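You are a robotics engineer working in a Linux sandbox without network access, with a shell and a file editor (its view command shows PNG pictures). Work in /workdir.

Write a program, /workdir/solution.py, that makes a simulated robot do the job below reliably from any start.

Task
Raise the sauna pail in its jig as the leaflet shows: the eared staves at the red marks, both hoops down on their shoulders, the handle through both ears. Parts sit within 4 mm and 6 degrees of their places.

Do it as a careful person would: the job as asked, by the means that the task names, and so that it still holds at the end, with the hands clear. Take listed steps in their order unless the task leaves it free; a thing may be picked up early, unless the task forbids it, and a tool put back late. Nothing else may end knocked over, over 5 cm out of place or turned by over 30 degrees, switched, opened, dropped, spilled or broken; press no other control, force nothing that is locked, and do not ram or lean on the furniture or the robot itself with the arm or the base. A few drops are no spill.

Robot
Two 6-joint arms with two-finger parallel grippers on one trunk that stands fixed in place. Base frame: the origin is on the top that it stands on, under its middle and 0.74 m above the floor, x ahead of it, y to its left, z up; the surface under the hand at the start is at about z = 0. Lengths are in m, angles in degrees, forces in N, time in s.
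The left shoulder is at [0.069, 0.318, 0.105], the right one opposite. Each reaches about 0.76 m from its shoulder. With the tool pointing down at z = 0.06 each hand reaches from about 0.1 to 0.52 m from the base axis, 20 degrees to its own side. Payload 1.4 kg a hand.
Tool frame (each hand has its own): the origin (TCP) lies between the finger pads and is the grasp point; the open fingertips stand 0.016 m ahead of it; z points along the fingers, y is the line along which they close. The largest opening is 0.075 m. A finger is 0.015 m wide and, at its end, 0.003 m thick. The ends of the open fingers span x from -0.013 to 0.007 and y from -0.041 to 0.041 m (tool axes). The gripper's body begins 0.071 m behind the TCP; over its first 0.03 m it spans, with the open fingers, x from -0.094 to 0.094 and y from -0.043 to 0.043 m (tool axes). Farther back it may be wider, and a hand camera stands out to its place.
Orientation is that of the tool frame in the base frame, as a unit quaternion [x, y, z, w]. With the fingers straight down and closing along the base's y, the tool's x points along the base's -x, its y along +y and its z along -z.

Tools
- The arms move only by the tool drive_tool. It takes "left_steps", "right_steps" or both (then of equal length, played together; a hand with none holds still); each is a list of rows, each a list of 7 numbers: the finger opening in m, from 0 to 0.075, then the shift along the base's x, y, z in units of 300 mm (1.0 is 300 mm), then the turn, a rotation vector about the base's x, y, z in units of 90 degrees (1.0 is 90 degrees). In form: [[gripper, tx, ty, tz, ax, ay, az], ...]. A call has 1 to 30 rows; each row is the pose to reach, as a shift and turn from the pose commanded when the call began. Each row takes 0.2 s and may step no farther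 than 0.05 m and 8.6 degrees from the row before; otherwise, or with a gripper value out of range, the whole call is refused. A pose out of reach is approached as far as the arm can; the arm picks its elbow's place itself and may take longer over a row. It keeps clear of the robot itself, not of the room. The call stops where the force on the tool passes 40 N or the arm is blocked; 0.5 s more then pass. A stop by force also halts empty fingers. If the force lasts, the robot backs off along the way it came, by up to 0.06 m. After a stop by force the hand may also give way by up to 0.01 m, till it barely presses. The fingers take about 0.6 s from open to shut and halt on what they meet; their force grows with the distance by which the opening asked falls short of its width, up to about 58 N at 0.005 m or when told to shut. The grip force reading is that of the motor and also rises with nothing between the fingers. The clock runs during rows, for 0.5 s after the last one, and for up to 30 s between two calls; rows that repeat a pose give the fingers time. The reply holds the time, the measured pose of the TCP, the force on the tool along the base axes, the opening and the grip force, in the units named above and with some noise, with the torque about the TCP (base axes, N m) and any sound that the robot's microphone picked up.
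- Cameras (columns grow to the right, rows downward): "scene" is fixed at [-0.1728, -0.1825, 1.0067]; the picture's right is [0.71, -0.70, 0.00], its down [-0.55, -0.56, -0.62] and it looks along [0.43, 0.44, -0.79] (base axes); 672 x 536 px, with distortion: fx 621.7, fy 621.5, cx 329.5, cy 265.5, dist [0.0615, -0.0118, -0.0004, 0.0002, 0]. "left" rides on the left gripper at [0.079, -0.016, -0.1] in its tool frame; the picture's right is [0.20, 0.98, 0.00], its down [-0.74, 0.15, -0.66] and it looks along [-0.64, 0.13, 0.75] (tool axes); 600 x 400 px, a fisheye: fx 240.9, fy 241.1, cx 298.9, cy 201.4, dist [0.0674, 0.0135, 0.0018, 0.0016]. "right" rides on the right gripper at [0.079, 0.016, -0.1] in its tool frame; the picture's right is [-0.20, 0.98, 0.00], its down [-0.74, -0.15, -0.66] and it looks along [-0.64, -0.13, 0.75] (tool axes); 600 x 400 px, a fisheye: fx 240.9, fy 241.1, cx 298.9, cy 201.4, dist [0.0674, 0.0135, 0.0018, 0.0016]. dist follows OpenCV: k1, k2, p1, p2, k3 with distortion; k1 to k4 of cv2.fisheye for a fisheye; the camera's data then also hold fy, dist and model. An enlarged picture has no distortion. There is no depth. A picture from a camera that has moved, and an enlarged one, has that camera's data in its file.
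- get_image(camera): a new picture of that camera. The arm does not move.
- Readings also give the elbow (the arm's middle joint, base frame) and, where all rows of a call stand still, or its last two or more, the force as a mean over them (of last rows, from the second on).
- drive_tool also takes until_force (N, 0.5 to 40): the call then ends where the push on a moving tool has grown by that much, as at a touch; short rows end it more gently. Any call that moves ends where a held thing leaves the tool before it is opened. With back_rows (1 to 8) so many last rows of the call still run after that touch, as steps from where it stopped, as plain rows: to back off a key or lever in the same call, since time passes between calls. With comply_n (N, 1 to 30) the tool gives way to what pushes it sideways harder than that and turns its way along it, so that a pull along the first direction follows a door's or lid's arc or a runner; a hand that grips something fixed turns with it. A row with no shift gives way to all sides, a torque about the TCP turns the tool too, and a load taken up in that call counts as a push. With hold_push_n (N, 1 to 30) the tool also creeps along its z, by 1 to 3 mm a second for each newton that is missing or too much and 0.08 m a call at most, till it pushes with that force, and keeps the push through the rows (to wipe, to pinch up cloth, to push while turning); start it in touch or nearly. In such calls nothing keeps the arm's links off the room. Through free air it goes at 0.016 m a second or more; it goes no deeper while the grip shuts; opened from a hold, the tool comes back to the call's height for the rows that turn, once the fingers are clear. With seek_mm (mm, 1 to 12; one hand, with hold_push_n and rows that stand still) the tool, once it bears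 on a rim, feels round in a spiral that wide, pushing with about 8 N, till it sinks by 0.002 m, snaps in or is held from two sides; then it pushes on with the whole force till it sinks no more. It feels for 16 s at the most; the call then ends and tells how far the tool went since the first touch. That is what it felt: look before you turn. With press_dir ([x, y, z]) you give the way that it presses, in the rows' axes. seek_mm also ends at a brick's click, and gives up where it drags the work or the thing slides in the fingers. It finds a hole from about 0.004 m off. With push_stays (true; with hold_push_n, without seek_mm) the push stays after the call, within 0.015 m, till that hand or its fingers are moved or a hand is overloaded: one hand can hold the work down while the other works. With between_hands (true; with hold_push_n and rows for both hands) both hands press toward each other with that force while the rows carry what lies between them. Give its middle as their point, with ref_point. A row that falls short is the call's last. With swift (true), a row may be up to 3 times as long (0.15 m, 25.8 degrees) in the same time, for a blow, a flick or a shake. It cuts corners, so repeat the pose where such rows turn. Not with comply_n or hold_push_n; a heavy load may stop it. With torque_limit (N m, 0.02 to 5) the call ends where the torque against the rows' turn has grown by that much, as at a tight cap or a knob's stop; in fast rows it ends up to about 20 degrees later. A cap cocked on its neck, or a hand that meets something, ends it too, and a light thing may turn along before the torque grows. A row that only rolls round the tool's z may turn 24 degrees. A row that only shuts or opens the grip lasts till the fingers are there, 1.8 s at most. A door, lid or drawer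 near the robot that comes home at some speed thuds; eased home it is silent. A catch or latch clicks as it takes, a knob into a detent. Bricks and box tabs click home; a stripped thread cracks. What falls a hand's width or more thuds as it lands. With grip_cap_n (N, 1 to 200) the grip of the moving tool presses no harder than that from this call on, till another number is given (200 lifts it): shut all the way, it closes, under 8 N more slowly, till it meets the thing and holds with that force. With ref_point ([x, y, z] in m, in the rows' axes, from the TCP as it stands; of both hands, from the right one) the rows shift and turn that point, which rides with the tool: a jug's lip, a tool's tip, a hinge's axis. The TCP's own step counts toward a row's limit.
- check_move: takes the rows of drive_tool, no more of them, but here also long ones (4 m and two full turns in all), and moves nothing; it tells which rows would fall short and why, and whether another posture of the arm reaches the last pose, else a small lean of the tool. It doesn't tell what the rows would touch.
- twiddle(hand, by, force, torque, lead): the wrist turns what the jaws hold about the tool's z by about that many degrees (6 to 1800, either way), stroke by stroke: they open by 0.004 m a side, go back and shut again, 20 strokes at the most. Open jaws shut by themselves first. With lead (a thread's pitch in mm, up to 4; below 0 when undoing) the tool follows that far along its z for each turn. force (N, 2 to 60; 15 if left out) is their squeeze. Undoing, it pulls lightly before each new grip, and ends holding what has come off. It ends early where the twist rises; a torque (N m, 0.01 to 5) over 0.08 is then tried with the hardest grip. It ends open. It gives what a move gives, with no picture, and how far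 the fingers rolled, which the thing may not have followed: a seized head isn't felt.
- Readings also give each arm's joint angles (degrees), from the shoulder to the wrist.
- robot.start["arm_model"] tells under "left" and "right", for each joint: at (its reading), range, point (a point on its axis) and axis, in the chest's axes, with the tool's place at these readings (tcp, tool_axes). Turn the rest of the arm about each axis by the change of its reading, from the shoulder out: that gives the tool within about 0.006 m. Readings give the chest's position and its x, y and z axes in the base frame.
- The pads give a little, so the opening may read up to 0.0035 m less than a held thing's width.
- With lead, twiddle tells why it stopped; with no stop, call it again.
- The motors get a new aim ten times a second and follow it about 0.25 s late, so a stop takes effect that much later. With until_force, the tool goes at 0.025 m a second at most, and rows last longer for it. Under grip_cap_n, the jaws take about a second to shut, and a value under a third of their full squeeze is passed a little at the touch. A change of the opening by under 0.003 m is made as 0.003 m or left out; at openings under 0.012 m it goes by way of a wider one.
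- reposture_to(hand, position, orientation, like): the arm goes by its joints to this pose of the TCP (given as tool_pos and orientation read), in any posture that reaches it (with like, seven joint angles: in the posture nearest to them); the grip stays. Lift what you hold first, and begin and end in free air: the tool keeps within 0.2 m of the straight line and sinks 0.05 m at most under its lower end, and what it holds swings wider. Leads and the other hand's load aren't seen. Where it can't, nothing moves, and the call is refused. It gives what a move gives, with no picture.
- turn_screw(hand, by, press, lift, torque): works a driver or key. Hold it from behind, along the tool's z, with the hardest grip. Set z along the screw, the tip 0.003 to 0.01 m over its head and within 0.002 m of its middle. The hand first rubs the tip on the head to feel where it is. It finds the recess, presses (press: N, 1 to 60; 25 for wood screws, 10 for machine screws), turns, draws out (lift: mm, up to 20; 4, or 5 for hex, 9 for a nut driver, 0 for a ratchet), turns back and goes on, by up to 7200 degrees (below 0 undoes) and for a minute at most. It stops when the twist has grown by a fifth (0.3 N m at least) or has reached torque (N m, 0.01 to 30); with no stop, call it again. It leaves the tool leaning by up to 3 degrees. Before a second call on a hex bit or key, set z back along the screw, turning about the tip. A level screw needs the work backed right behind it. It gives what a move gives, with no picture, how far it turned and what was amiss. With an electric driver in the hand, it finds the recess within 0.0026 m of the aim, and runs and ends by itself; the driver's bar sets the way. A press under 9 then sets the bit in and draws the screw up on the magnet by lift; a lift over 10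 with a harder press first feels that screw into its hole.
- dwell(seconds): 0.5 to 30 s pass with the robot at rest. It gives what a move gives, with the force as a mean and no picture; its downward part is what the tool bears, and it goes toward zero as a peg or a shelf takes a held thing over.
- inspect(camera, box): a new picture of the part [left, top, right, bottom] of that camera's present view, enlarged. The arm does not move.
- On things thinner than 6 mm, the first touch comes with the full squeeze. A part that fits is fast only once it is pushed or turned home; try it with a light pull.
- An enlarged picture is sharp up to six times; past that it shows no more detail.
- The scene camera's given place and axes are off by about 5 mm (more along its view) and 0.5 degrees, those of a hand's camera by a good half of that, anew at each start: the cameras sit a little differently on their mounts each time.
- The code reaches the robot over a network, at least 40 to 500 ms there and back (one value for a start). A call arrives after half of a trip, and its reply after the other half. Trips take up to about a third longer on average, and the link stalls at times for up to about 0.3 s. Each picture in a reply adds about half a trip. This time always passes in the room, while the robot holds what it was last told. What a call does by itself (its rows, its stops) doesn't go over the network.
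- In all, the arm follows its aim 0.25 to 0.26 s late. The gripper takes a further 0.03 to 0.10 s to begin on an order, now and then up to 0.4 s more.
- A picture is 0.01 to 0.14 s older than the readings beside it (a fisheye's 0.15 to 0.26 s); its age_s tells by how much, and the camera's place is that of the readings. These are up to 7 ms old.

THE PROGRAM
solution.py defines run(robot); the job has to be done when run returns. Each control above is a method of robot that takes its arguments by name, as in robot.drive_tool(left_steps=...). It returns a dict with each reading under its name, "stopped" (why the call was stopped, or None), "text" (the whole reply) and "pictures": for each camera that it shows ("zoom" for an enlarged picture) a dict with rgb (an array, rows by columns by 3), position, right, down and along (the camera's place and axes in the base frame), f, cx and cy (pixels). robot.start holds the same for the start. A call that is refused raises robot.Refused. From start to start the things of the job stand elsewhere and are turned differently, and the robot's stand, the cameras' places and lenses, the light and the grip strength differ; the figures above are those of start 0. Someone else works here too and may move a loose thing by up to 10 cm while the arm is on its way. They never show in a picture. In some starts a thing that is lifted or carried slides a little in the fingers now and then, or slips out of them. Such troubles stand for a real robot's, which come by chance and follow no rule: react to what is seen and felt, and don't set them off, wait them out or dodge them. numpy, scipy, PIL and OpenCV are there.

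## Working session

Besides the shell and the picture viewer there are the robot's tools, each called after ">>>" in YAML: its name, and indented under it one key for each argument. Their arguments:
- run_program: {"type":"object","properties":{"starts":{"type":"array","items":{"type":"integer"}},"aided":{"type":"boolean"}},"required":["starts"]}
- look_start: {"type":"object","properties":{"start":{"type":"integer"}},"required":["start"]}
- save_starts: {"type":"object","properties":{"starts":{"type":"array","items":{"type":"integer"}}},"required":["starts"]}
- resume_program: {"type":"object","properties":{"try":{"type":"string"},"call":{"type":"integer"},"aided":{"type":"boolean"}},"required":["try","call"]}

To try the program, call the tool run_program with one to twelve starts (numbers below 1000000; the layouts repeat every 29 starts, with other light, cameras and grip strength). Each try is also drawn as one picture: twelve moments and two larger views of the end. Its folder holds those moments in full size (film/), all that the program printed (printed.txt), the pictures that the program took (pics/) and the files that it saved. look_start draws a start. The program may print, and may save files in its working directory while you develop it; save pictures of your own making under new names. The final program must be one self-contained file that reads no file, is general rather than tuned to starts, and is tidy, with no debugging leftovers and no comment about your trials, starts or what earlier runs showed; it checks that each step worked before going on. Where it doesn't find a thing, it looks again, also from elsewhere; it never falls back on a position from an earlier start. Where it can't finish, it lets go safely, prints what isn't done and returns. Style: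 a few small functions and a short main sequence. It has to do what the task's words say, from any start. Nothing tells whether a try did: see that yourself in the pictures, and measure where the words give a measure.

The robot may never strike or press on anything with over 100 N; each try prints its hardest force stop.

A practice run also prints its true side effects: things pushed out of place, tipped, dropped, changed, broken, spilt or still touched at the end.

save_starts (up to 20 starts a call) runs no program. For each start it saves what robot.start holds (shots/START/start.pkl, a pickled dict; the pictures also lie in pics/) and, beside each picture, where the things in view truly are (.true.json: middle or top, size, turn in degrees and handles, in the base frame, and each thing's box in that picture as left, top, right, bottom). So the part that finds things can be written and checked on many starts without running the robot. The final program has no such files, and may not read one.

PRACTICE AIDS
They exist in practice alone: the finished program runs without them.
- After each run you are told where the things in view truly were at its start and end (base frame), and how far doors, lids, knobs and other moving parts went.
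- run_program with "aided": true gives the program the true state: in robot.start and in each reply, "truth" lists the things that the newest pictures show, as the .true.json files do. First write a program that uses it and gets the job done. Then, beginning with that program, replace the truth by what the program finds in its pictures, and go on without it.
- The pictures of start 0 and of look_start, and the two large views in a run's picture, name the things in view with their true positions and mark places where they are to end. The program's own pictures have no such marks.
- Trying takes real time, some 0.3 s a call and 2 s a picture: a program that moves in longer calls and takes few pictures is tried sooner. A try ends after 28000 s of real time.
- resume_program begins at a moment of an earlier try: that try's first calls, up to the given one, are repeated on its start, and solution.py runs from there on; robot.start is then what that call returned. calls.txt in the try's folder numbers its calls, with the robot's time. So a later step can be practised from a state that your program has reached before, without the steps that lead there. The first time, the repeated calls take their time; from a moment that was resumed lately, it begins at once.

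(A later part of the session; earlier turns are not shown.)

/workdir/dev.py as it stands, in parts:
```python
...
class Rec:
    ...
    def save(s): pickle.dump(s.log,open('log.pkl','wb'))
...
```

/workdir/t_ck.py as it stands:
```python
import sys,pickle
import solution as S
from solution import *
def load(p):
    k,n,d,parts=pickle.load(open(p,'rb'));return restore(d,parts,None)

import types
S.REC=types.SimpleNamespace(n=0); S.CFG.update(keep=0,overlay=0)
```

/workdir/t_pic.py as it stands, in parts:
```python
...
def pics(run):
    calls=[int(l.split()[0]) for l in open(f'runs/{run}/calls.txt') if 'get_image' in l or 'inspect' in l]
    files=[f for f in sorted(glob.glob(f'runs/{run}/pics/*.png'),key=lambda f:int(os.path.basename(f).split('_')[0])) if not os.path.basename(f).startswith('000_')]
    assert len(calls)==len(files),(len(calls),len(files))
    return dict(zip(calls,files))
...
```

>>> run_program:
  starts: [15,16,18,20,21,23,24,25,26,30,33,42]

```text
start 15: the program ran to its end; ended at 1143 s after 729 calls; force stops 0; side effects: none; picture: runs/040_start15/film.png
truly, at the start (base frame, m): pail bottom middle [0.453, 0.68, 0.025], turned -91.0 degrees; plain stave middle [0.226, 0.52, 0.069], turned -90.0 degrees; plain stave middle [0.278, 0.52, 0.069], turned -90.0 degrees; plain stave middle [0.33, 0.52, 0.069], turned -90.0 degrees; plain stave middle [0.382, 0.52, 0.069], turned -90.0 degrees; eared stave middle [0.434, 0.52, 0.1], turned -90.0 degrees; plain stave middle [0.226, 0.18, 0.069], turned -90.0 degrees; plain stave middle [0.278, 0.18, 0.069], turned -90.0 degrees; plain stave middle [0.33, 0.18, 0.069], turned -90.0 degrees; plain stave middle [0.382, 0.18, 0.069], turned -90.0 degrees; eared stave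 middle [0.434, 0.18, 0.1], turned -90.0 degrees; broad hoop middle [0.225, 0.665, 0.011], turned -79.0 degrees; narrow hoop middle [0.276, -0.011, 0.007], turned -79.0 degrees; pail handle middle [0.44, 0.025, 0.027], turned -90.0 degrees; new leather middle [0.3, -0.365, 0.008], turned -90.0 degrees; new leather middle [0.25, -0.44, 0.008], turned -90.0 degrees
truly, at the end (base frame, m): pail bottom middle [0.3, 0.35, 0.047], turned -162.0 degrees; plain stave middle [0.257, 0.409, 0.075], turned -144.0 degrees; plain stave middle [0.343, 0.409, 0.075], turned 145.0 degrees; plain stave middle [0.23, 0.372, 0.075], turned -108.0 degrees; plain stave middle [0.37, 0.373, 0.075], turned 108.0 degrees; eared stave middle [0.3, 0.424, 0.106], turned -180.0 degrees; plain stave middle [0.23, 0.327, 0.075], turned -71.0 degrees; plain stave middle [0.257, 0.29, 0.075], turned -35.0 degrees; plain stave middle [0.344, 0.291, 0.075], turned 36.0 degrees; plain stave middle [0.37, 0.327, 0.075], turned 72.0 degrees; eared stave middle [0.3, 0.276, 0.106], turned 1.0 degrees; broad hoop middle [0.3, 0.35, 0.055], turned -24.0 degrees; narrow hoop middle [0.3, 0.35, 0.111], turned 83.0 degrees; pail handle middle [0.301, 0.349, 0.179], turned -90.0 degrees; new leather middle [0.3, -0.365, 0.008], turned -90.0 degrees; new leather middle [0.25, -0.44, 0.008], turned -90.0 degrees
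The pail is raised.

start 16: the program ran to its end; ended at 1058 s after 752 calls; force stops 0; side effects: none; picture: runs/040_start16/film.png
truly, at the start (base frame, m): pail bottom middle [0.479, 0.705, 0.025], turned -121.0 degrees; plain stave middle [0.226, 0.52, 0.069], turned -90.0 degrees; plain stave middle [0.278, 0.52, 0.069], turned -90.0 degrees; plain stave middle [0.33, 0.52, 0.069], turned -90.0 degrees; plain stave middle [0.382, 0.52, 0.069], turned -90.0 degrees; eared stave middle [0.434, 0.52, 0.1], turned -90.0 degrees; plain stave middle [0.226, 0.18, 0.069], turned -90.0 degrees; plain stave middle [0.278, 0.18, 0.069], turned -90.0 degrees; plain stave middle [0.33, 0.18, 0.069], turned -90.0 degrees; plain stave middle [0.382, 0.18, 0.069], turned -90.0 degrees; eared stave middle [0.434, 0.18, 0.1], turned -90.0 degrees; broad hoop middle [0.257, 0.692, 0.011], turned -92.0 degrees; narrow hoop middle [0.291, -0.017, 0.007], turned -79.0 degrees; pail handle middle [0.44, 0.025, 0.027], turned -90.0 degrees; new leather middle [0.3, -0.365, 0.008], turned -90.0 degrees; new leather middle [0.25, -0.44, 0.008], turned -90.0 degrees
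truly, at the end (base frame, m): pail bottom middle [0.3, 0.35, 0.047], turned 162.0 degrees; plain stave middle [0.257, 0.41, 0.075], turned -145.0 degrees; plain stave middle [0.343, 0.41, 0.075], turned 145.0 degrees; plain stave middle [0.23, 0.374, 0.075], turned -109.0 degrees; plain stave middle [0.37, 0.373, 0.075], turned 109.0 degrees; eared stave middle [0.3, 0.424, 0.106], turned 180.0 degrees; plain stave middle [0.229, 0.329, 0.075], turned -73.0 degrees; plain stave middle [0.255, 0.292, 0.075], turned -37.0 degrees; plain stave middle [0.345, 0.291, 0.075], turned 36.0 degrees; plain stave middle [0.371, 0.328, 0.075], turned 73.0 degrees; eared stave middle [0.3, 0.276, 0.106], turned 0.0 degrees; broad hoop middle [0.3, 0.35, 0.055], turned -50.0 degrees; narrow hoop middle [0.3, 0.35, 0.111], turned -54.0 degrees; pail handle middle [0.3, 0.349, 0.179], turned -91.0 degrees; new leather middle [0.3, -0.365, 0.008], turned -90.0 degrees; new leather middle [0.25, -0.44, 0.008], turned -90.0 degrees
The pail is raised.

start 18: the program ran to its end; ended at 1327 s after 885 calls; force stops 0; side effects: none; picture: runs/040_start18/film.png
truly, at the start (base frame, m): pail bottom middle [0.437, 0.678, 0.025], turned -83.0 degrees; plain stave middle [0.226, 0.52, 0.069], turned -90.0 degrees; plain stave middle [0.278, 0.52, 0.069], turned -90.0 degrees; plain stave middle [0.33, 0.52, 0.069], turned -90.0 degrees; plain stave middle [0.382, 0.52, 0.069], turned -90.0 degrees; eared stave middle [0.434, 0.52, 0.1], turned -90.0 degrees; plain stave middle [0.226, 0.18, 0.069], turned -90.0 degrees; plain stave middle [0.278, 0.18, 0.069], turned -90.0 degrees; plain stave middle [0.33, 0.18, 0.069], turned -90.0 degrees; plain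 stave middle [0.382, 0.18, 0.069], turned -90.0 degrees; eared stave middle [0.434, 0.18, 0.1], turned -90.0 degrees; broad hoop middle [0.231, 0.695, 0.011], turned -103.0 degrees; narrow hoop middle [0.18, 0.013, 0.007], turned -63.0 degrees; pail handle middle [0.44, 0.025, 0.027], turned -90.0 degrees; new leather middle [0.3, -0.365, 0.008], turned -90.0 degrees; new leather middle [0.25, -0.44, 0.008], turned -90.0 degrees
truly, at the end (base frame, m): pail bottom middle [0.3, 0.35, 0.047], turned -126.0 degrees; plain stave middle [0.256, 0.409, 0.075], turned -145.0 degrees; plain stave middle [0.343, 0.41, 0.075], turned 144.0 degrees; plain stave middle [0.23, 0.372, 0.075], turned -108.0 degrees; plain stave middle [0.37, 0.374, 0.075], turned 109.0 degrees; eared stave middle [0.3, 0.423, 0.106], turned 179.0 degrees; plain stave middle [0.23, 0.327, 0.075], turned -71.0 degrees; plain stave middle [0.257, 0.29, 0.075], turned -36.0 degrees; plain stave middle [0.345, 0.292, 0.075], turned 37.0 degrees; plain stave middle [0.37, 0.329, 0.075], turned 73.0 degrees; eared stave middle [0.301, 0.278, 0.106], turned 0.0 degrees; broad hoop middle [0.3, 0.35, 0.055], turned -61.0 degrees; narrow hoop middle [0.3, 0.35, 0.111], turned 111.0 degrees; pail handle middle [0.308, 0.324, 0.171], turned -100.0 degrees; new leather middle [0.3, -0.365, 0.008], turned -90.0 degrees; new leather middle [0.25, -0.44, 0.008], turned -90.0 degrees
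Trouble: the way is blocked
Trouble: the way is blocked
Trouble: the way is blocked
Trouble: the arm was stopped: stopped in row 13 (left hand): the held thing left the tool; the commanded pose is now the measured one
Trouble: the handle was not found
Trouble: the handle was not found
Trouble: the handle was not found
Not done: the handle, its centring

start 20: the program ran to its end; ended at 1283 s after 814 calls; force stops 0; side effects: none; picture: runs/040_start20/film.png
truly, at the start (base frame, m): pail bottom middle [0.525, 0.664, 0.025], turned -75.0 degrees; plain stave middle [0.226, 0.52, 0.069], turned -90.0 degrees; plain stave middle [0.278, 0.52, 0.069], turned -90.0 degrees; plain stave middle [0.33, 0.52, 0.069], turned -90.0 degrees; plain stave middle [0.382, 0.52, 0.069], turned -90.0 degrees; eared stave middle [0.434, 0.52, 0.1], turned -90.0 degrees; plain stave middle [0.226, 0.18, 0.069], turned -90.0 degrees; plain stave middle [0.278, 0.18, 0.069], turned -90.0 degrees; plain stave middle [0.33, 0.18, 0.069], turned -90.0 degrees; plain stave middle [0.382, 0.18, 0.069], turned -90.0 degrees; eared stave middle [0.434, 0.18, 0.1], turned -90.0 degrees; broad hoop middle [0.226, 0.686, 0.011], turned -84.0 degrees; narrow hoop middle [0.289, -0.012, 0.007], turned -100.0 degrees; pail handle middle [0.44, 0.025, 0.027], turned -90.0 degrees; new leather middle [0.3, -0.365, 0.008], turned -90.0 degrees; new leather middle [0.25, -0.44, 0.008], turned -90.0 degrees
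truly, at the end (base frame, m): pail bottom middle [0.3, 0.35, 0.047], turned -126.0 degrees; plain stave middle [0.257, 0.409, 0.075], turned -145.0 degrees; plain stave middle [0.344, 0.409, 0.075], turned 144.0 degrees; plain stave middle [0.23, 0.373, 0.075], turned -109.0 degrees; plain stave middle [0.37, 0.372, 0.075], turned 109.0 degrees; eared stave middle [0.3, 0.423, 0.106], turned 180.0 degrees; plain stave middle [0.23, 0.327, 0.075], turned -72.0 degrees; plain stave middle [0.257, 0.291, 0.075], turned -35.0 degrees; plain stave middle [0.343, 0.291, 0.075], turned 36.0 degrees; plain stave middle [0.37, 0.327, 0.075], turned 73.0 degrees; eared stave middle [0.3, 0.277, 0.106], turned 0.0 degrees; broad hoop middle [0.3, 0.349, 0.055], turned -43.0 degrees; narrow hoop middle [0.3, 0.349, 0.111], turned -30.0 degrees; pail handle middle [0.3, 0.351, 0.179], turned -90.0 degrees; new leather middle [0.3, -0.365, 0.008], turned -90.0 degrees; new leather middle [0.25, -0.44, 0.008], turned -90.0 degrees
Trouble: the way is blocked
Trouble: the way is blocked
The pail is raised.

start 21: the program ran to its end; ended at 1203 s after 742 calls; force stops 0; side effects: none; picture: runs/040_start21/film.png
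truly, at the start (base frame, m): pail bottom middle [0.43, 0.723, 0.025], turned -112.0 degrees; plain stave middle [0.226, 0.52, 0.069], turned -90.0 degrees; plain stave middle [0.278, 0.52, 0.069], turned -90.0 degrees; plain stave middle [0.33, 0.52, 0.069], turned -90.0 degrees; plain stave middle [0.382, 0.52, 0.069], turned -90.0 degrees; eared stave middle [0.434, 0.52, 0.1], turned -90.0 degrees; plain stave middle [0.226, 0.18, 0.069], turned -90.0 degrees; plain stave middle [0.278, 0.18, 0.069], turned -90.0 degrees; plain stave middle [0.33, 0.18, 0.069], turned -90.0 degrees; plain stave middle [0.382, 0.18, 0.069], turned -90.0 degrees; eared stave middle [0.434, 0.18, 0.1], turned -90.0 degrees; broad hoop middle [0.202, 0.695, 0.011], turned -97.0 degrees; narrow hoop middle [0.3, 0.0, 0.007], turned -93.0 degrees; pail handle middle [0.44, 0.025, 0.027], turned -90.0 degrees; new leather middle [0.3, -0.365, 0.008], turned -90.0 degrees; new leather middle [0.25, -0.44, 0.008], turned -90.0 degrees
truly, at the end (base frame, m): pail bottom middle [0.301, 0.35, 0.047], turned -126.0 degrees; plain stave middle [0.258, 0.41, 0.075], turned -144.0 degrees; plain stave middle [0.344, 0.409, 0.075], turned 144.0 degrees; plain stave middle [0.23, 0.373, 0.075], turned -109.0 degrees; plain stave middle [0.37, 0.372, 0.075], turned 108.0 degrees; eared stave middle [0.301, 0.424, 0.106], turned 179.0 degrees; plain stave middle [0.231, 0.326, 0.075], turned -72.0 degrees; plain stave middle [0.257, 0.29, 0.075], turned -36.0 degrees; plain stave middle [0.344, 0.291, 0.075], turned 36.0 degrees; plain stave middle [0.37, 0.327, 0.075], turned 72.0 degrees; eared stave middle [0.301, 0.276, 0.106], turned 1.0 degrees; broad hoop middle [0.3, 0.35, 0.055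], turned -132.0 degrees; narrow hoop middle [0.3, 0.35, 0.111], turned -67.0 degrees; pail handle middle [0.301, 0.349, 0.179], turned -90.0 degrees; new leather middle [0.3, -0.365, 0.008], turned -90.0 degrees; new leather middle [0.25, -0.44, 0.008], turned -90.0 degrees
Trouble: the way is blocked
The pail is raised.

start 23: the program ran to its end; ended at 1092 s after 719 calls; force stops 0; side effects: none; picture: runs/040_start23/film.png
truly, at the start (base frame, m): pail bottom middle [0.481, 0.684, 0.025], turned -79.0 degrees; plain stave middle [0.226, 0.52, 0.069], turned -90.0 degrees; plain stave middle [0.278, 0.52, 0.069], turned -90.0 degrees; plain stave middle [0.33, 0.52, 0.069], turned -90.0 degrees; plain stave middle [0.382, 0.52, 0.069], turned -90.0 degrees; eared stave middle [0.434, 0.52, 0.1], turned -90.0 degrees; plain stave middle [0.226, 0.18, 0.069], turned -90.0 degrees; plain stave middle [0.278, 0.18, 0.069], turned -90.0 degrees; plain stave middle [0.33, 0.18, 0.069], turned -90.0 degrees; plain stave middle [0.382, 0.18, 0.069], turned -90.0 degrees; eared stave middle [0.434, 0.18, 0.1], turned -90.0 degrees; broad hoop middle [0.266, 0.684, 0.011], turned -102.0 degrees; narrow hoop middle [0.305, -0.015, 0.007], turned -97.0 degrees; pail handle middle [0.44, 0.025, 0.027], turned -90.0 degrees; new leather middle [0.3, -0.365, 0.008], turned -90.0 degrees; new leather middle [0.25, -0.44, 0.008], turned -90.0 degrees
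truly, at the end (base frame, m): pail bottom middle [0.3, 0.35, 0.047], turned -126.0 degrees; plain stave middle [0.257, 0.41, 0.075], turned -144.0 degrees; plain stave middle [0.344, 0.409, 0.075], turned 144.0 degrees; plain stave middle [0.23, 0.372, 0.075], turned -108.0 degrees; plain stave middle [0.37, 0.372, 0.075], turned 108.0 degrees; eared stave middle [0.301, 0.424, 0.106], turned -180.0 degrees; plain stave middle [0.23, 0.326, 0.075], turned -71.0 degrees; plain stave middle [0.257, 0.29, 0.075], turned -35.0 degrees; plain stave middle [0.344, 0.291, 0.075], turned 36.0 degrees; plain stave middle [0.37, 0.327, 0.075], turned 72.0 degrees; eared stave middle [0.301, 0.276, 0.106], turned 1.0 degrees; broad hoop middle [0.3, 0.35, 0.055], turned -107.0 degrees; narrow hoop middle [0.3, 0.35, 0.111], turned -72.0 degrees; pail handle middle [0.301, 0.349, 0.179], turned -90.0 degrees; new leather middle [0.3, -0.365, 0.008], turned -90.0 degrees; new leather middle [0.25, -0.44, 0.008], turned -90.0 degrees
The pail is raised.

start 24: the program ran to its end; ended at 1031 s after 709 calls; force stops 0; side effects: none; picture: runs/040_start24/film.png
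truly, at the start (base frame, m): pail bottom middle [0.526, 0.674, 0.025], turned -87.0 degrees; plain stave middle [0.226, 0.52, 0.069], turned -90.0 degrees; plain stave middle [0.278, 0.52, 0.069], turned -90.0 degrees; plain stave middle [0.33, 0.52, 0.069], turned -90.0 degrees; plain stave middle [0.382, 0.52, 0.069], turned -90.0 degrees; eared stave middle [0.434, 0.52, 0.1], turned -90.0 degrees; plain stave middle [0.226, 0.18, 0.069], turned -90.0 degrees; plain stave middle [0.278, 0.18, 0.069], turned -90.0 degrees; plain stave middle [0.33, 0.18, 0.069], turned -90.0 degrees; plain stave middle [0.382, 0.18, 0.069], turned -90.0 degrees; eared stave middle [0.434, 0.18, 0.1], turned -90.0 degrees; broad hoop middle [0.282, 0.658, 0.011], turned -94.0 degrees; narrow hoop middle [0.275, -0.008, 0.007], turned -95.0 degrees; pail handle middle [0.44, 0.025, 0.027], turned -90.0 degrees; new leather middle [0.3, -0.365, 0.008], turned -90.0 degrees; new leather middle [0.25, -0.44, 0.008], turned -90.0 degrees
truly, at the end (base frame, m): pail bottom middle [0.3, 0.349, 0.047], turned -90.0 degrees; plain stave middle [0.257, 0.409, 0.075], turned -144.0 degrees; plain stave middle [0.343, 0.409, 0.075], turned 144.0 degrees; plain stave middle [0.23, 0.373, 0.075], turned -109.0 degrees; plain stave middle [0.37, 0.372, 0.075], turned 108.0 degrees; eared stave middle [0.301, 0.424, 0.106], turned 180.0 degrees; plain stave middle [0.23, 0.327, 0.075], turned -71.0 degrees; plain stave middle [0.257, 0.29, 0.075], turned -36.0 degrees; plain stave middle [0.343, 0.29, 0.075], turned 36.0 degrees; plain stave middle [0.37, 0.327, 0.075], turned 72.0 degrees; eared stave middle [0.3, 0.276, 0.106], turned 0.0 degrees; broad hoop middle [0.3, 0.35, 0.055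], turned -83.0 degrees; narrow hoop middle [0.3, 0.35, 0.111], turned 65.0 degrees; pail handle middle [0.3, 0.349, 0.179], turned -90.0 degrees; new leather middle [0.3, -0.365, 0.008], turned -90.0 degrees; new leather middle [0.25, -0.44, 0.008], turned -90.0 degrees
The pail is raised.

start 25: the program ran to its end; ended at 1002 s after 688 calls; force stops 0; side effects: none; picture: runs/040_start25/film.png
truly, at the start (base frame, m): pail bottom middle [0.473, 0.663, 0.025], turned -87.0 degrees; plain stave middle [0.226, 0.52, 0.069], turned -90.0 degrees; plain stave middle [0.278, 0.52, 0.069], turned -90.0 degrees; plain stave middle [0.33, 0.52, 0.069], turned -90.0 degrees; plain stave middle [0.382, 0.52, 0.069], turned -90.0 degrees; eared stave middle [0.434, 0.519, 0.1], turned -90.0 degrees; plain stave middle [0.226, 0.18, 0.069], turned -90.0 degrees; plain stave middle [0.278, 0.18, 0.069], turned -90.0 degrees; plain stave middle [0.33, 0.18, 0.069], turned -90.0 degrees; plain stave middle [0.382, 0.18, 0.069], turned -90.0 degrees; eared stave middle [0.434, 0.18, 0.1], turned -90.0 degrees; broad hoop middle [0.259, 0.67, 0.011], turned -94.0 degrees; narrow hoop middle [0.325, -0.022, 0.007], turned -85.0 degrees; pail handle middle [0.44, 0.025, 0.027], turned -90.0 degrees; new leather middle [0.3, -0.365, 0.008], turned -90.0 degrees; new leather middle [0.25, -0.44, 0.008], turned -90.0 degrees
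truly, at the end (base frame, m): pail bottom middle [0.3, 0.35, 0.047], turned -90.0 degrees; plain stave middle [0.258, 0.41, 0.075], turned -144.0 degrees; plain stave middle [0.344, 0.409, 0.075], turned 144.0 degrees; plain stave middle [0.23, 0.373, 0.075], turned -109.0 degrees; plain stave middle [0.37, 0.372, 0.075], turned 108.0 degrees; eared stave middle [0.301, 0.425, 0.106], turned 180.0 degrees; plain stave middle [0.23, 0.327, 0.075], turned -71.0 degrees; plain stave middle [0.257, 0.29, 0.075], turned -35.0 degrees; plain stave middle [0.343, 0.291, 0.075], turned 36.0 degrees; plain stave middle [0.37, 0.327, 0.075], turned 72.0 degrees; eared stave middle [0.3, 0.277, 0.106], turned 0.0 degrees; broad hoop middle [0.3, 0.35, 0.055], turned -99.0 degrees; narrow hoop middle [0.3, 0.351, 0.111], turned -59.0 degrees; pail handle middle [0.301, 0.349, 0.179], turned -91.0 degrees; new leather middle [0.3, -0.365, 0.008], turned -90.0 degrees; new leather middle [0.25, -0.44, 0.008], turned -90.0 degrees
The pail is raised.

start 26: the program ran to its end; ended at 1097 s after 725 calls; force stops 0; side effects: none; picture: runs/040_start26/film.png
truly, at the start (base frame, m): pail bottom middle [0.517, 0.652, 0.025], turned -96.0 degrees; plain stave middle [0.226, 0.52, 0.069], turned -90.0 degrees; plain stave middle [0.278, 0.52, 0.069], turned -90.0 degrees; plain stave middle [0.33, 0.52, 0.069], turned -90.0 degrees; plain stave middle [0.382, 0.52, 0.069], turned -90.0 degrees; eared stave middle [0.434, 0.52, 0.1], turned -90.0 degrees; plain stave middle [0.226, 0.18, 0.069], turned -90.0 degrees; plain stave middle [0.278, 0.18, 0.069], turned -90.0 degrees; plain stave middle [0.33, 0.18, 0.069], turned -90.0 degrees; plain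 stave middle [0.382, 0.18, 0.069], turned -90.0 degrees; eared stave middle [0.434, 0.18, 0.1], turned -90.0 degrees; broad hoop middle [0.267, 0.679, 0.011], turned -79.0 degrees; narrow hoop middle [0.181, 0.014, 0.007], turned -99.0 degrees; pail handle middle [0.44, 0.025, 0.027], turned -90.0 degrees; new leather middle [0.3, -0.365, 0.008], turned -90.0 degrees; new leather middle [0.25, -0.44, 0.008], turned -90.0 degrees
truly, at the end (base frame, m): pail bottom middle [0.3, 0.35, 0.047], turned -126.0 degrees; plain stave middle [0.258, 0.409, 0.075], turned -144.0 degrees; plain stave middle [0.344, 0.409, 0.075], turned 143.0 degrees; plain stave middle [0.231, 0.372, 0.075], turned -108.0 degrees; plain stave middle [0.37, 0.372, 0.075], turned 108.0 degrees; eared stave middle [0.301, 0.423, 0.106], turned 179.0 degrees; plain stave middle [0.23, 0.326, 0.075], turned -72.0 degrees; plain stave middle [0.257, 0.29, 0.075], turned -36.0 degrees; plain stave middle [0.343, 0.29, 0.075], turned 36.0 degrees; plain stave middle [0.37, 0.327, 0.075], turned 72.0 degrees; eared stave middle [0.3, 0.277, 0.106], turned 0.0 degrees; broad hoop middle [0.3, 0.349, 0.055], turned -99.0 degrees; narrow hoop middle [0.299, 0.35, 0.111], turned 2.0 degrees; pail handle middle [0.3, 0.349, 0.179], turned -91.0 degrees; new leather middle [0.3, -0.365, 0.008], turned -90.0 degrees; new leather middle [0.25, -0.44, 0.008], turned -90.0 degrees
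Trouble: the narrow hoop is not where it was
The pail is raised.

start 30: the program ran to its end; ended at 1105 s after 733 calls; force stops 0; side effects: none; picture: runs/040_start30/film.png
truly, at the start (base frame, m): pail bottom middle [0.487, 0.709, 0.025], turned -116.0 degrees; plain stave middle [0.226, 0.52, 0.069], turned -90.0 degrees; plain stave middle [0.278, 0.52, 0.069], turned -90.0 degrees; plain stave middle [0.33, 0.52, 0.069], turned -90.0 degrees; plain stave middle [0.382, 0.52, 0.069], turned -90.0 degrees; eared stave middle [0.434, 0.52, 0.1], turned -90.0 degrees; plain stave middle [0.226, 0.18, 0.069], turned -90.0 degrees; plain stave middle [0.278, 0.18, 0.069], turned -90.0 degrees; plain stave middle [0.33, 0.18, 0.069], turned -90.0 degrees; plain stave middle [0.382, 0.18, 0.069], turned -90.0 degrees; eared stave middle [0.434, 0.18, 0.1], turned -90.0 degrees; broad hoop middle [0.282, 0.678, 0.011], turned -95.0 degrees; narrow hoop middle [0.246, -0.019, 0.007], turned -54.0 degrees; pail handle middle [0.44, 0.025, 0.027], turned -90.0 degrees; new leather middle [0.3, -0.365, 0.008], turned -90.0 degrees; new leather middle [0.25, -0.44, 0.008], turned -90.0 degrees
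truly, at the end (base frame, m): pail bottom middle [0.3, 0.35, 0.047], turned 162.0 degrees; plain stave middle [0.257, 0.41, 0.075], turned -144.0 degrees; plain stave middle [0.344, 0.409, 0.075], turned 144.0 degrees; plain stave middle [0.23, 0.373, 0.075], turned -109.0 degrees; plain stave middle [0.37, 0.372, 0.075], turned 108.0 degrees; eared stave middle [0.301, 0.425, 0.106], turned -180.0 degrees; plain stave middle [0.23, 0.327, 0.075], turned -71.0 degrees; plain stave middle [0.257, 0.291, 0.075], turned -35.0 degrees; plain stave middle [0.344, 0.291, 0.075], turned 35.0 degrees; plain stave middle [0.37, 0.327, 0.075], turned 72.0 degrees; eared stave middle [0.301, 0.276, 0.106], turned 1.0 degrees; broad hoop middle [0.3, 0.35, 0.055], turned -38.0 degrees; narrow hoop middle [0.3, 0.351, 0.111], turned -14.0 degrees; pail handle middle [0.301, 0.349, 0.179], turned -90.0 degrees; new leather middle [0.3, -0.365, 0.008], turned -90.0 degrees; new leather middle [0.25, -0.44, 0.008], turned -90.0 degrees
The pail is raised.

start 33: the program ran to its end; ended at 1497 s after 767 calls; force stops 0; side effects: none; picture: runs/040_start33/film.png
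truly, at the start (base frame, m): pail bottom middle [0.512, 0.678, 0.025], turned -106.0 degrees; plain stave middle [0.226, 0.52, 0.069], turned -90.0 degrees; plain stave middle [0.278, 0.52, 0.069], turned -90.0 degrees; plain stave middle [0.33, 0.52, 0.069], turned -90.0 degrees; plain stave middle [0.382, 0.52, 0.069], turned -90.0 degrees; eared stave middle [0.434, 0.52, 0.1], turned -90.0 degrees; plain stave middle [0.226, 0.18, 0.069], turned -90.0 degrees; plain stave middle [0.278, 0.18, 0.069], turned -90.0 degrees; plain stave middle [0.33, 0.18, 0.069], turned -90.0 degrees; plain stave middle [0.382, 0.18, 0.069], turned -90.0 degrees; eared stave middle [0.434, 0.18, 0.1], turned -90.0 degrees; broad hoop middle [0.201, 0.689, 0.011], turned -74.0 degrees; narrow hoop middle [0.227, 0.032, 0.007], turned -96.0 degrees; pail handle middle [0.44, 0.025, 0.027], turned -90.0 degrees; new leather middle [0.3, -0.365, 0.008], turned -90.0 degrees; new leather middle [0.25, -0.44, 0.008], turned -90.0 degrees
truly, at the end (base frame, m): pail bottom middle [0.3, 0.35, 0.047], turned -162.0 degrees; plain stave middle [0.257, 0.41, 0.075], turned -144.0 degrees; plain stave middle [0.344, 0.409, 0.075], turned 144.0 degrees; plain stave middle [0.23, 0.373, 0.075], turned -108.0 degrees; plain stave middle [0.37, 0.372, 0.075], turned 109.0 degrees; eared stave middle [0.301, 0.424, 0.106], turned 180.0 degrees; plain stave middle [0.23, 0.326, 0.075], turned -72.0 degrees; plain stave middle [0.257, 0.29, 0.075], turned -35.0 degrees; plain stave middle [0.344, 0.291, 0.075], turned 36.0 degrees; plain stave middle [0.37, 0.327, 0.075], turned 72.0 degrees; eared stave middle [0.301, 0.276, 0.106], turned 1.0 degrees; broad hoop middle [0.3, 0.35, 0.055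], turned -35.0 degrees; narrow hoop middle [0.3, 0.35, 0.111], turned -68.0 degrees; pail handle middle [0.301, 0.35, 0.179], turned -90.0 degrees; new leather middle [0.3, -0.365, 0.008], turned -90.0 degrees; new leather middle [0.25, -0.44, 0.008], turned -90.0 degrees
Trouble: the narrow hoop is not where it was
Trouble: the handle's tip is not seen before the hole
The pail is raised.

start 42: the program ran to its end; ended at 1138 s after 735 calls; force stops 0; side effects: none; picture: runs/040_start42/film.png
truly, at the start (base frame, m): pail bottom middle [0.43, 0.68, 0.025], turned -90.0 degrees; plain stave middle [0.226, 0.52, 0.069], turned -90.0 degrees; plain stave middle [0.278, 0.52, 0.069], turned -90.0 degrees; plain stave middle [0.33, 0.52, 0.069], turned -90.0 degrees; plain stave middle [0.382, 0.52, 0.069], turned -90.0 degrees; eared stave middle [0.434, 0.52, 0.1], turned -90.0 degrees; plain stave middle [0.226, 0.18, 0.069], turned -90.0 degrees; plain stave middle [0.278, 0.18, 0.069], turned -90.0 degrees; plain stave middle [0.33, 0.18, 0.069], turned -90.0 degrees; plain stave middle [0.382, 0.18, 0.069], turned -90.0 degrees; eared stave middle [0.434, 0.18, 0.1], turned -90.0 degrees; broad hoop middle [0.235, 0.706, 0.011], turned -111.0 degrees; narrow hoop middle [0.306, -0.012, 0.007], turned -77.0 degrees; pail handle middle [0.44, 0.025, 0.027], turned -90.0 degrees; new leather middle [0.3, -0.365, 0.008], turned -90.0 degrees; new leather middle [0.25, -0.44, 0.008], turned -90.0 degrees
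truly, at the end (base frame, m): pail bottom middle [0.3, 0.35, 0.047], turned -90.0 degrees; plain stave middle [0.257, 0.41, 0.075], turned -144.0 degrees; plain stave middle [0.344, 0.409, 0.075], turned 144.0 degrees; plain stave middle [0.23, 0.371, 0.075], turned -108.0 degrees; plain stave middle [0.37, 0.372, 0.075], turned 108.0 degrees; eared stave middle [0.301, 0.424, 0.106], turned 179.0 degrees; plain stave middle [0.23, 0.326, 0.075], turned -71.0 degrees; plain stave middle [0.257, 0.29, 0.075], turned -35.0 degrees; plain stave middle [0.343, 0.291, 0.075], turned 36.0 degrees; plain stave middle [0.37, 0.327, 0.075], turned 72.0 degrees; eared stave middle [0.3, 0.276, 0.106], turned 1.0 degrees; broad hoop middle [0.299, 0.35, 0.055], turned -69.0 degrees; narrow hoop middle [0.3, 0.35, 0.111], turned -37.0 degrees; pail handle middle [0.301, 0.35, 0.179], turned -90.0 degrees; new leather middle [0.3, -0.365, 0.008], turned -90.0 degrees; new leather middle [0.25, -0.44, 0.008], turned -90.0 degrees
Trouble: the way is blocked
The pail is raised.
```

```bash
cd /workdir; for s in 18 20 21 33 42; do echo "== $s"; grep -n dwell runs/040_start$s/calls.txt | tr '\n' ';'; echo; done; sed -n 555,885p runs/040_start18/calls.txt | awk '{printf "%s %s %s %s| ", $1,$2,$4,$5} NR%8==0{print ""}' | cut -c1-260 | head -45
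```

```text
== 18
609:609 908.1 s dwell;647:647 947.6 s dwell;827:827 1160.2 s dwell;829:829 1166.5 s dwell;846:846 1210.5 s dwell;864:864 1262.8 s dwell;882:882 1315.5 s dwell;
== 20
588:588 969.7 s dwell;622:622 1010.3 s dwell;
== 21
39:39 103.1 s dwell;
== 33
508:508 1030.1 s dwell;641:641 1276.7 s dwell;
== 42
549:549 884.9 s dwell;
555 831.4 get_image | 556 834.0 drive_tool | 557 840.8 drive_tool | 558 843.2 drive_tool | 559 843.3 get_image | 560 844.7 drive_tool | 561 845.8 drive_tool | 562 846.8 drive_tool | 
563 847.8 drive_tool | 564 848.9 drive_tool | 565 849.9 drive_tool | 566 850.9 drive_tool | 567 851.0 get_image | 568 852.8 drive_tool | 569 852.9 get_image | 570 855.0 drive_tool | 
571 855.1 get_image | 572 857.0 drive_tool | 573 865.1 drive_tool | 574 871.7 drive_tool | 575 871.8 get_image | 576 873.7 drive_tool | 577 874.7 drive_tool | 578 875.8 drive_tool | 
579 876.8 drive_tool | 580 877.8 drive_tool | 581 878.8 drive_tool | 582 879.8 drive_tool | 583 879.9 get_image | 584 881.8 drive_tool | 585 882.8 drive_tool | 586 883.8 drive_tool | 
587 884.8 drive_tool | 588 885.8 drive_tool | 589 886.9 drive_tool | 590 887.0 get_image | 591 888.9 drive_tool | 592 890.0 drive_tool | 593 891.0 drive_tool | 594 891.0 get_image | 
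595 893.0 drive_tool | 596 894.0 drive_tool | 597 895.0 drive_tool | 598 896.0 drive_tool | 599 897.2 drive_tool | 600 898.2 drive_tool | 601 899.2 drive_tool | 602 900.3 drive_tool | 
603 901.3 drive_tool | 604 902.3 drive_tool | 605 903.3 drive_tool | 606 904.5 drive_tool | 607 905.5 drive_tool | 608 906.5 drive_tool | 609 908.1 dwell | 610 909.2 drive_tool | 
611 909.4 get_image | 612 911.3 drive_tool | 613 912.3 drive_tool | 614 913.3 drive_tool | 615 914.3 drive_tool | 616 915.3 drive_tool | 617 916.4 drive_tool | 618 917.5 drive_tool | 
619 918.5 drive_tool | 620 919.5 drive_tool | 621 919.6 get_image | 622 921.5 drive_tool | 623 922.5 drive_tool | 624 923.6 drive_tool | 625 924.6 drive_tool | 626 925.6 drive_tool | 
627 926.7 drive_tool | 628 926.8 get_image | 629 928.6 drive_tool | 630 929.6 drive_tool | 631 930.7 drive_tool | 632 930.8 get_image | 633 932.9 drive_tool | 634 933.9 drive_tool | 
635 934.9 drive_tool | 636 935.9 drive_tool | 637 936.9 drive_tool | 638 937.9 drive_tool | 639 938.9 drive_tool | 640 939.9 drive_tool | 641 940.9 drive_tool | 642 942.0 drive_tool | 
643 943.0 drive_tool | 644 944.0 drive_tool | 645 945.0 drive_tool | 646 946.0 drive_tool | 647 947.6 dwell | 648 948.7 drive_tool | 649 948.8 get_image | 650 950.8 drive_tool | 
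651 951.9 drive_tool | 652 952.9 drive_tool | 653 953.9 drive_tool | 654 954.9 drive_tool | 655 955.9 drive_tool | 656 956.9 drive_tool | 657 957.9 drive_tool | 658 958.9 drive_tool | 
659 960.0 drive_tool | 660 961.0 drive_tool | 661 961.1 get_image | 662 963.1 drive_tool | 663 964.2 drive_tool | 664 965.2 drive_tool | 665 966.2 drive_tool | 666 967.2 drive_tool | 
667 968.2 drive_tool | 668 968.3 get_image | 669 970.4 drive_tool | 670 971.4 drive_tool | 671 972.4 drive_tool | 672 972.5 get_image | 673 974.4 drive_tool | 674 975.4 drive_tool | 
675 976.5 drive_tool | 676 977.5 drive_tool | 677 977.6 get_image | 678 979.5 drive_tool | 679 980.5 drive_tool | 680 981.5 drive_tool | 681 982.6 drive_tool | 682 982.8 get_image | 
683 984.6 drive_tool | 684 985.6 drive_tool | 685 986.7 drive_tool | 686 987.9 drive_tool | 687 988.9 drive_tool | 688 989.9 drive_tool | 689 990.9 drive_tool | 690 991.9 drive_tool | 
691 993.0 drive_tool | 692 994.2 drive_tool | 693 994.3 get_image | 694 996.6 drive_tool | 695 997.6 drive_tool | 696 997.7 get_image | 697 999.6 drive_tool | 698 999.7 get_image | 
699 1002.7 drive_tool | 700 1002.8 get_image | 701 1005.3 drive_tool | 702 1006.9 drive_tool | 703 1009.0 drive_tool | 704 1014.7 drive_tool | 705 1014.8 get_image | 706 1016.6 drive_tool | 
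707 1016.7 get_image | 708 1018.8 drive_tool | 709 1025.7 drive_tool | 710 1031.5 drive_tool | 711 1031.6 get_image | 712 1032.8 drive_tool | 713 1033.8 drive_tool | 714 1034.8 drive_tool | 
715 1035.9 drive_tool | 716 1036.9 drive_tool | 717 1037.9 drive_tool | 718 1038.9 drive_tool | 719 1039.9 drive_tool | 720 1040.9 drive_tool | 721 1041.9 drive_tool | 722 1043.0 drive_tool | 
723 1044.0 drive_tool | 724 1045.0 drive_tool | 725 1046.0 drive_tool | 726 1047.0 drive_tool | 727 1047.1 get_image | 728 1048.9 drive_tool | 729 1049.1 get_image | 730 1051.4 drive_tool | 
731 1051.5 get_image | 732 1053.0 drive_tool | 733 1059.7 drive_tool | 734 1061.3 drive_tool | 735 1066.9 drive_tool | 736 1067.0 get_image | 737 1067.5 get_image | 738 1067.9 inspect | 
739 1069.5 drive_tool | 740 1070.5 drive_tool | 741 1071.5 drive_tool | 742 1072.5 drive_tool | 743 1072.8 get_image | 744 1073.2 inspect | 745 1074.6 drive_tool | 746 1075.7 drive_tool | 
747 1076.7 drive_tool | 748 1077.7 drive_tool | 749 1078.8 drive_tool | 750 1079.8 drive_tool | 751 1080.8 drive_tool | 752 1081.9 drive_tool | 753 1082.9 drive_tool | 754 1083.9 drive_tool | 
755 1084.9 drive_tool | 756 1085.9 drive_tool | 757 1086.9 drive_tool | 758 1087.9 drive_tool | 759 1088.9 drive_tool | 760 1090.0 drive_tool | 761 1091.0 drive_tool | 762 1092.0 drive_tool | 
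763 1093.0 drive_tool | 764 1094.0 drive_tool | 765 1095.0 drive_tool | 766 1096.1 drive_tool | 767 1097.1 drive_tool | 768 1098.1 drive_tool | 769 1099.1 drive_tool | 770 1100.1 drive_tool | 
771 1101.1 drive_tool | 772 1102.2 drive_tool | 773 1103.2 drive_tool | 774 1104.2 drive_tool | 775 1105.2 drive_tool | 776 1106.2 drive_tool | 777 1107.3 drive_tool | 778 1108.3 drive_tool | 
779 1109.3 drive_tool | 780 1110.3 drive_tool | 781 1111.3 drive_tool | 782 1112.3 drive_tool | 783 1113.3 drive_tool | 784 1114.3 drive_tool | 785 1115.3 drive_tool | 786 1116.4 drive_tool | 
787 1117.4 drive_tool | 788 1118.4 drive_tool | 789 1119.4 drive_tool | 790 1120.4 drive_tool | 791 1120.5 get_image | 792 1120.9 inspect | 793 1122.4 drive_tool | 794 1123.4 drive_tool | 
795 1124.5 drive_tool | 796 1125.5 drive_tool | 797 1126.5 drive_tool | 798 1127.5 drive_tool | 799 1128.5 drive_tool | 800 1129.6 drive_tool | 801 1130.7 drive_tool | 802 1130.8 get_image | 
803 1131.2 inspect | 804 1132.7 drive_tool | 805 1133.7 drive_tool | 806 1134.7 drive_tool | 807 1135.7 drive_tool | 808 1136.7 drive_tool | 809 1137.8 drive_tool | 810 1138.8 drive_tool | 
811 1139.8 drive_tool | 812 1140.8 drive_tool | 813 1141.8 drive_tool | 814 1142.8 drive_tool | 815 1143.8 drive_tool | 816 1144.8 drive_tool | 817 1144.9 get_image | 818 1145.4 inspect | 
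819 1146.8 drive_tool | 820 1147.9 drive_tool | 821 1148.9 drive_tool | 822 1149.9 drive_tool | 823 1150.9 drive_tool | 824 1152.0 drive_tool | 825 1153.0 drive_tool | 826 1158.6 drive_tool | 
827 1160.2 dwell | 828 1165.0 drive_tool | 829 1166.5 dwell | 830 1171.1 drive_tool | 831 1171.2 get_image | 832 1178.8 drive_tool | 833 1180.2 drive_tool | 834 1180.3 get_image | 
835 1183.6 drive_tool | 836 1183.7 get_image | 837 1188.3 drive_tool | 838 1188.4 get_image | 839 1196.2 drive_tool | 840 1201.5 drive_tool | 841 1201.6 get_image | 842 1205.5 drive_tool | 
843 1205.6 get_image | 844 1208.3 drive_tool | 845 1208.4 get_image | 846 1210.5 dwell | 847 1218.6 drive_tool | 848 1224.1 drive_tool | 849 1224.2 get_image | 850 1231.7 drive_tool | 
851 1233.1 drive_tool | 852 1233.2 get_image | 853 1236.1 drive_tool | 854 1236.2 get_image | 855 1240.7 drive_tool | 856 1240.8 get_image | 857 1248.6 drive_tool | 858 1253.8 drive_tool | 
859 1253.9 get_image | 860 1257.8 drive_tool | 861 1258.0 get_image | 862 1260.6 drive_tool | 863 1260.7 get_image | 864 1262.8 dwell | 865 1271.2 drive_tool | 866 1276.4 drive_tool | 
867 1276.5 get_image | 868 1284.0 drive_tool | 869 1285.4 drive_tool | 870 1285.5 get_image | 871 1288.6 drive_tool | 872 1288.7 get_image | 873 1293.5 drive_tool | 874 1293.6 get_image | 
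875 1301.3 drive_tool | 876 1306.5 drive_tool | 877 1306.7 get_image | 878 1310.6 drive_tool | 879 1310.7 get_image | 880 1313.4 drive_tool | 881 1313.5 get_image | 882 1315.5 dwell | 
883 1322.3 drive_tool | 884 1326.4 drive_tool | 885 1326.5 get_image | 
```

View /workdir/runs/040_start18/film.png

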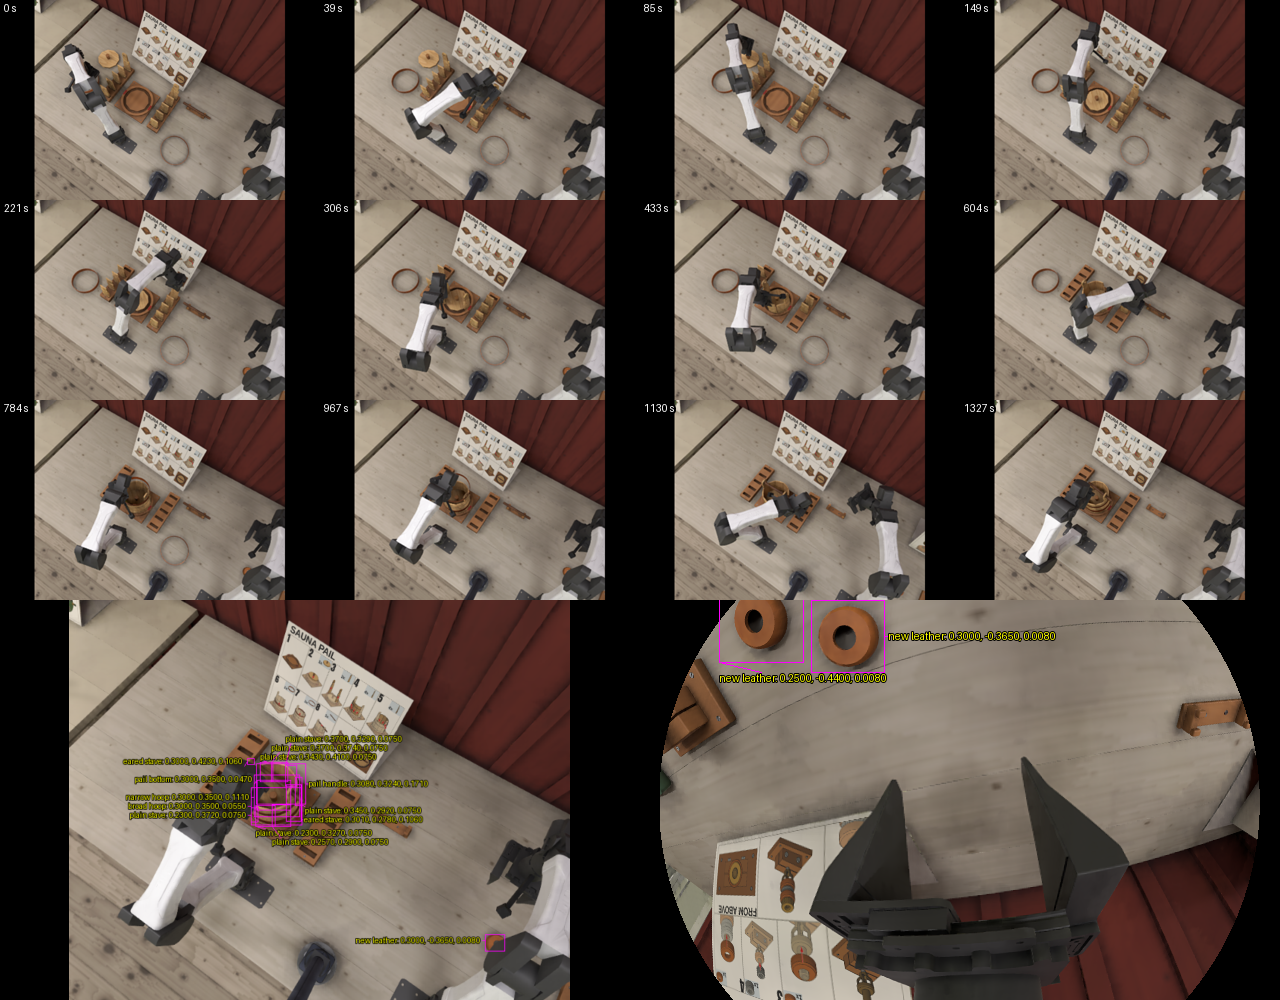

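```bash
cd /workdir; cp dev_solution.py solution.py; cat > t_look.py <<'E'
from t_pic import *
run=sys.argv[1]; P=pics(run); cols=int(sys.argv[2]); w=int(sys.argv[3]); ims=[]
from PIL import ImageDraw
for a in sys.argv[4:]:
    n=int(a); im=Image.open(P[n]).convert('RGB')
    im=im.resize((w,w*im.size[1]//im.size[0]),Image.BICUBIC); ImageDraw.Draw(im).text((4,4),str(n),fill=(255,255,0)); ims.append(im)
h=max(i.size[1] for i in ims); M=Image.new('RGB',(cols*w,h*((len(ims)+cols-1)//cols)))
for k,i in enumerate(ims): M.paste(i,(k%cols*w,k//cols*h))
M.save('v/a.png')
E
python3 t_look.py 040_start18 4 480 744 792 803 818 743 791 802 817; ls runs/040_start18; ls runs/040_start18/pics | tail -50 | tr '\n' ' '
```

```text
calls.txt
film
film.png
pics
printed.txt
solution.py
858_zoom.json 858_zoom.png 872_left.json 872_left.png 873_zoom.json 873_zoom.png 886_left.json 886_left.png 889_left.json 889_left.png 891_left.json 891_left.png 893_left.json 893_left.png 897_left.json 897_left.png 899_left.json 899_left.png 901_left.json 901_left.png 905_left.json 905_left.png 908_left.json 908_left.png 910_left.json 910_left.png 912_left.json 912_left.png 915_left.json 915_left.png 917_left.json 917_left.png 920_left.json 920_left.png 924_left.json 924_left.png 927_left.json 927_left.png 929_left.json 929_left.png 931_left.json 931_left.png 934_left.json 934_left.png 936_left.json 936_left.png 938_left.json 938_left.png 942_left.json 942_left.png 
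```

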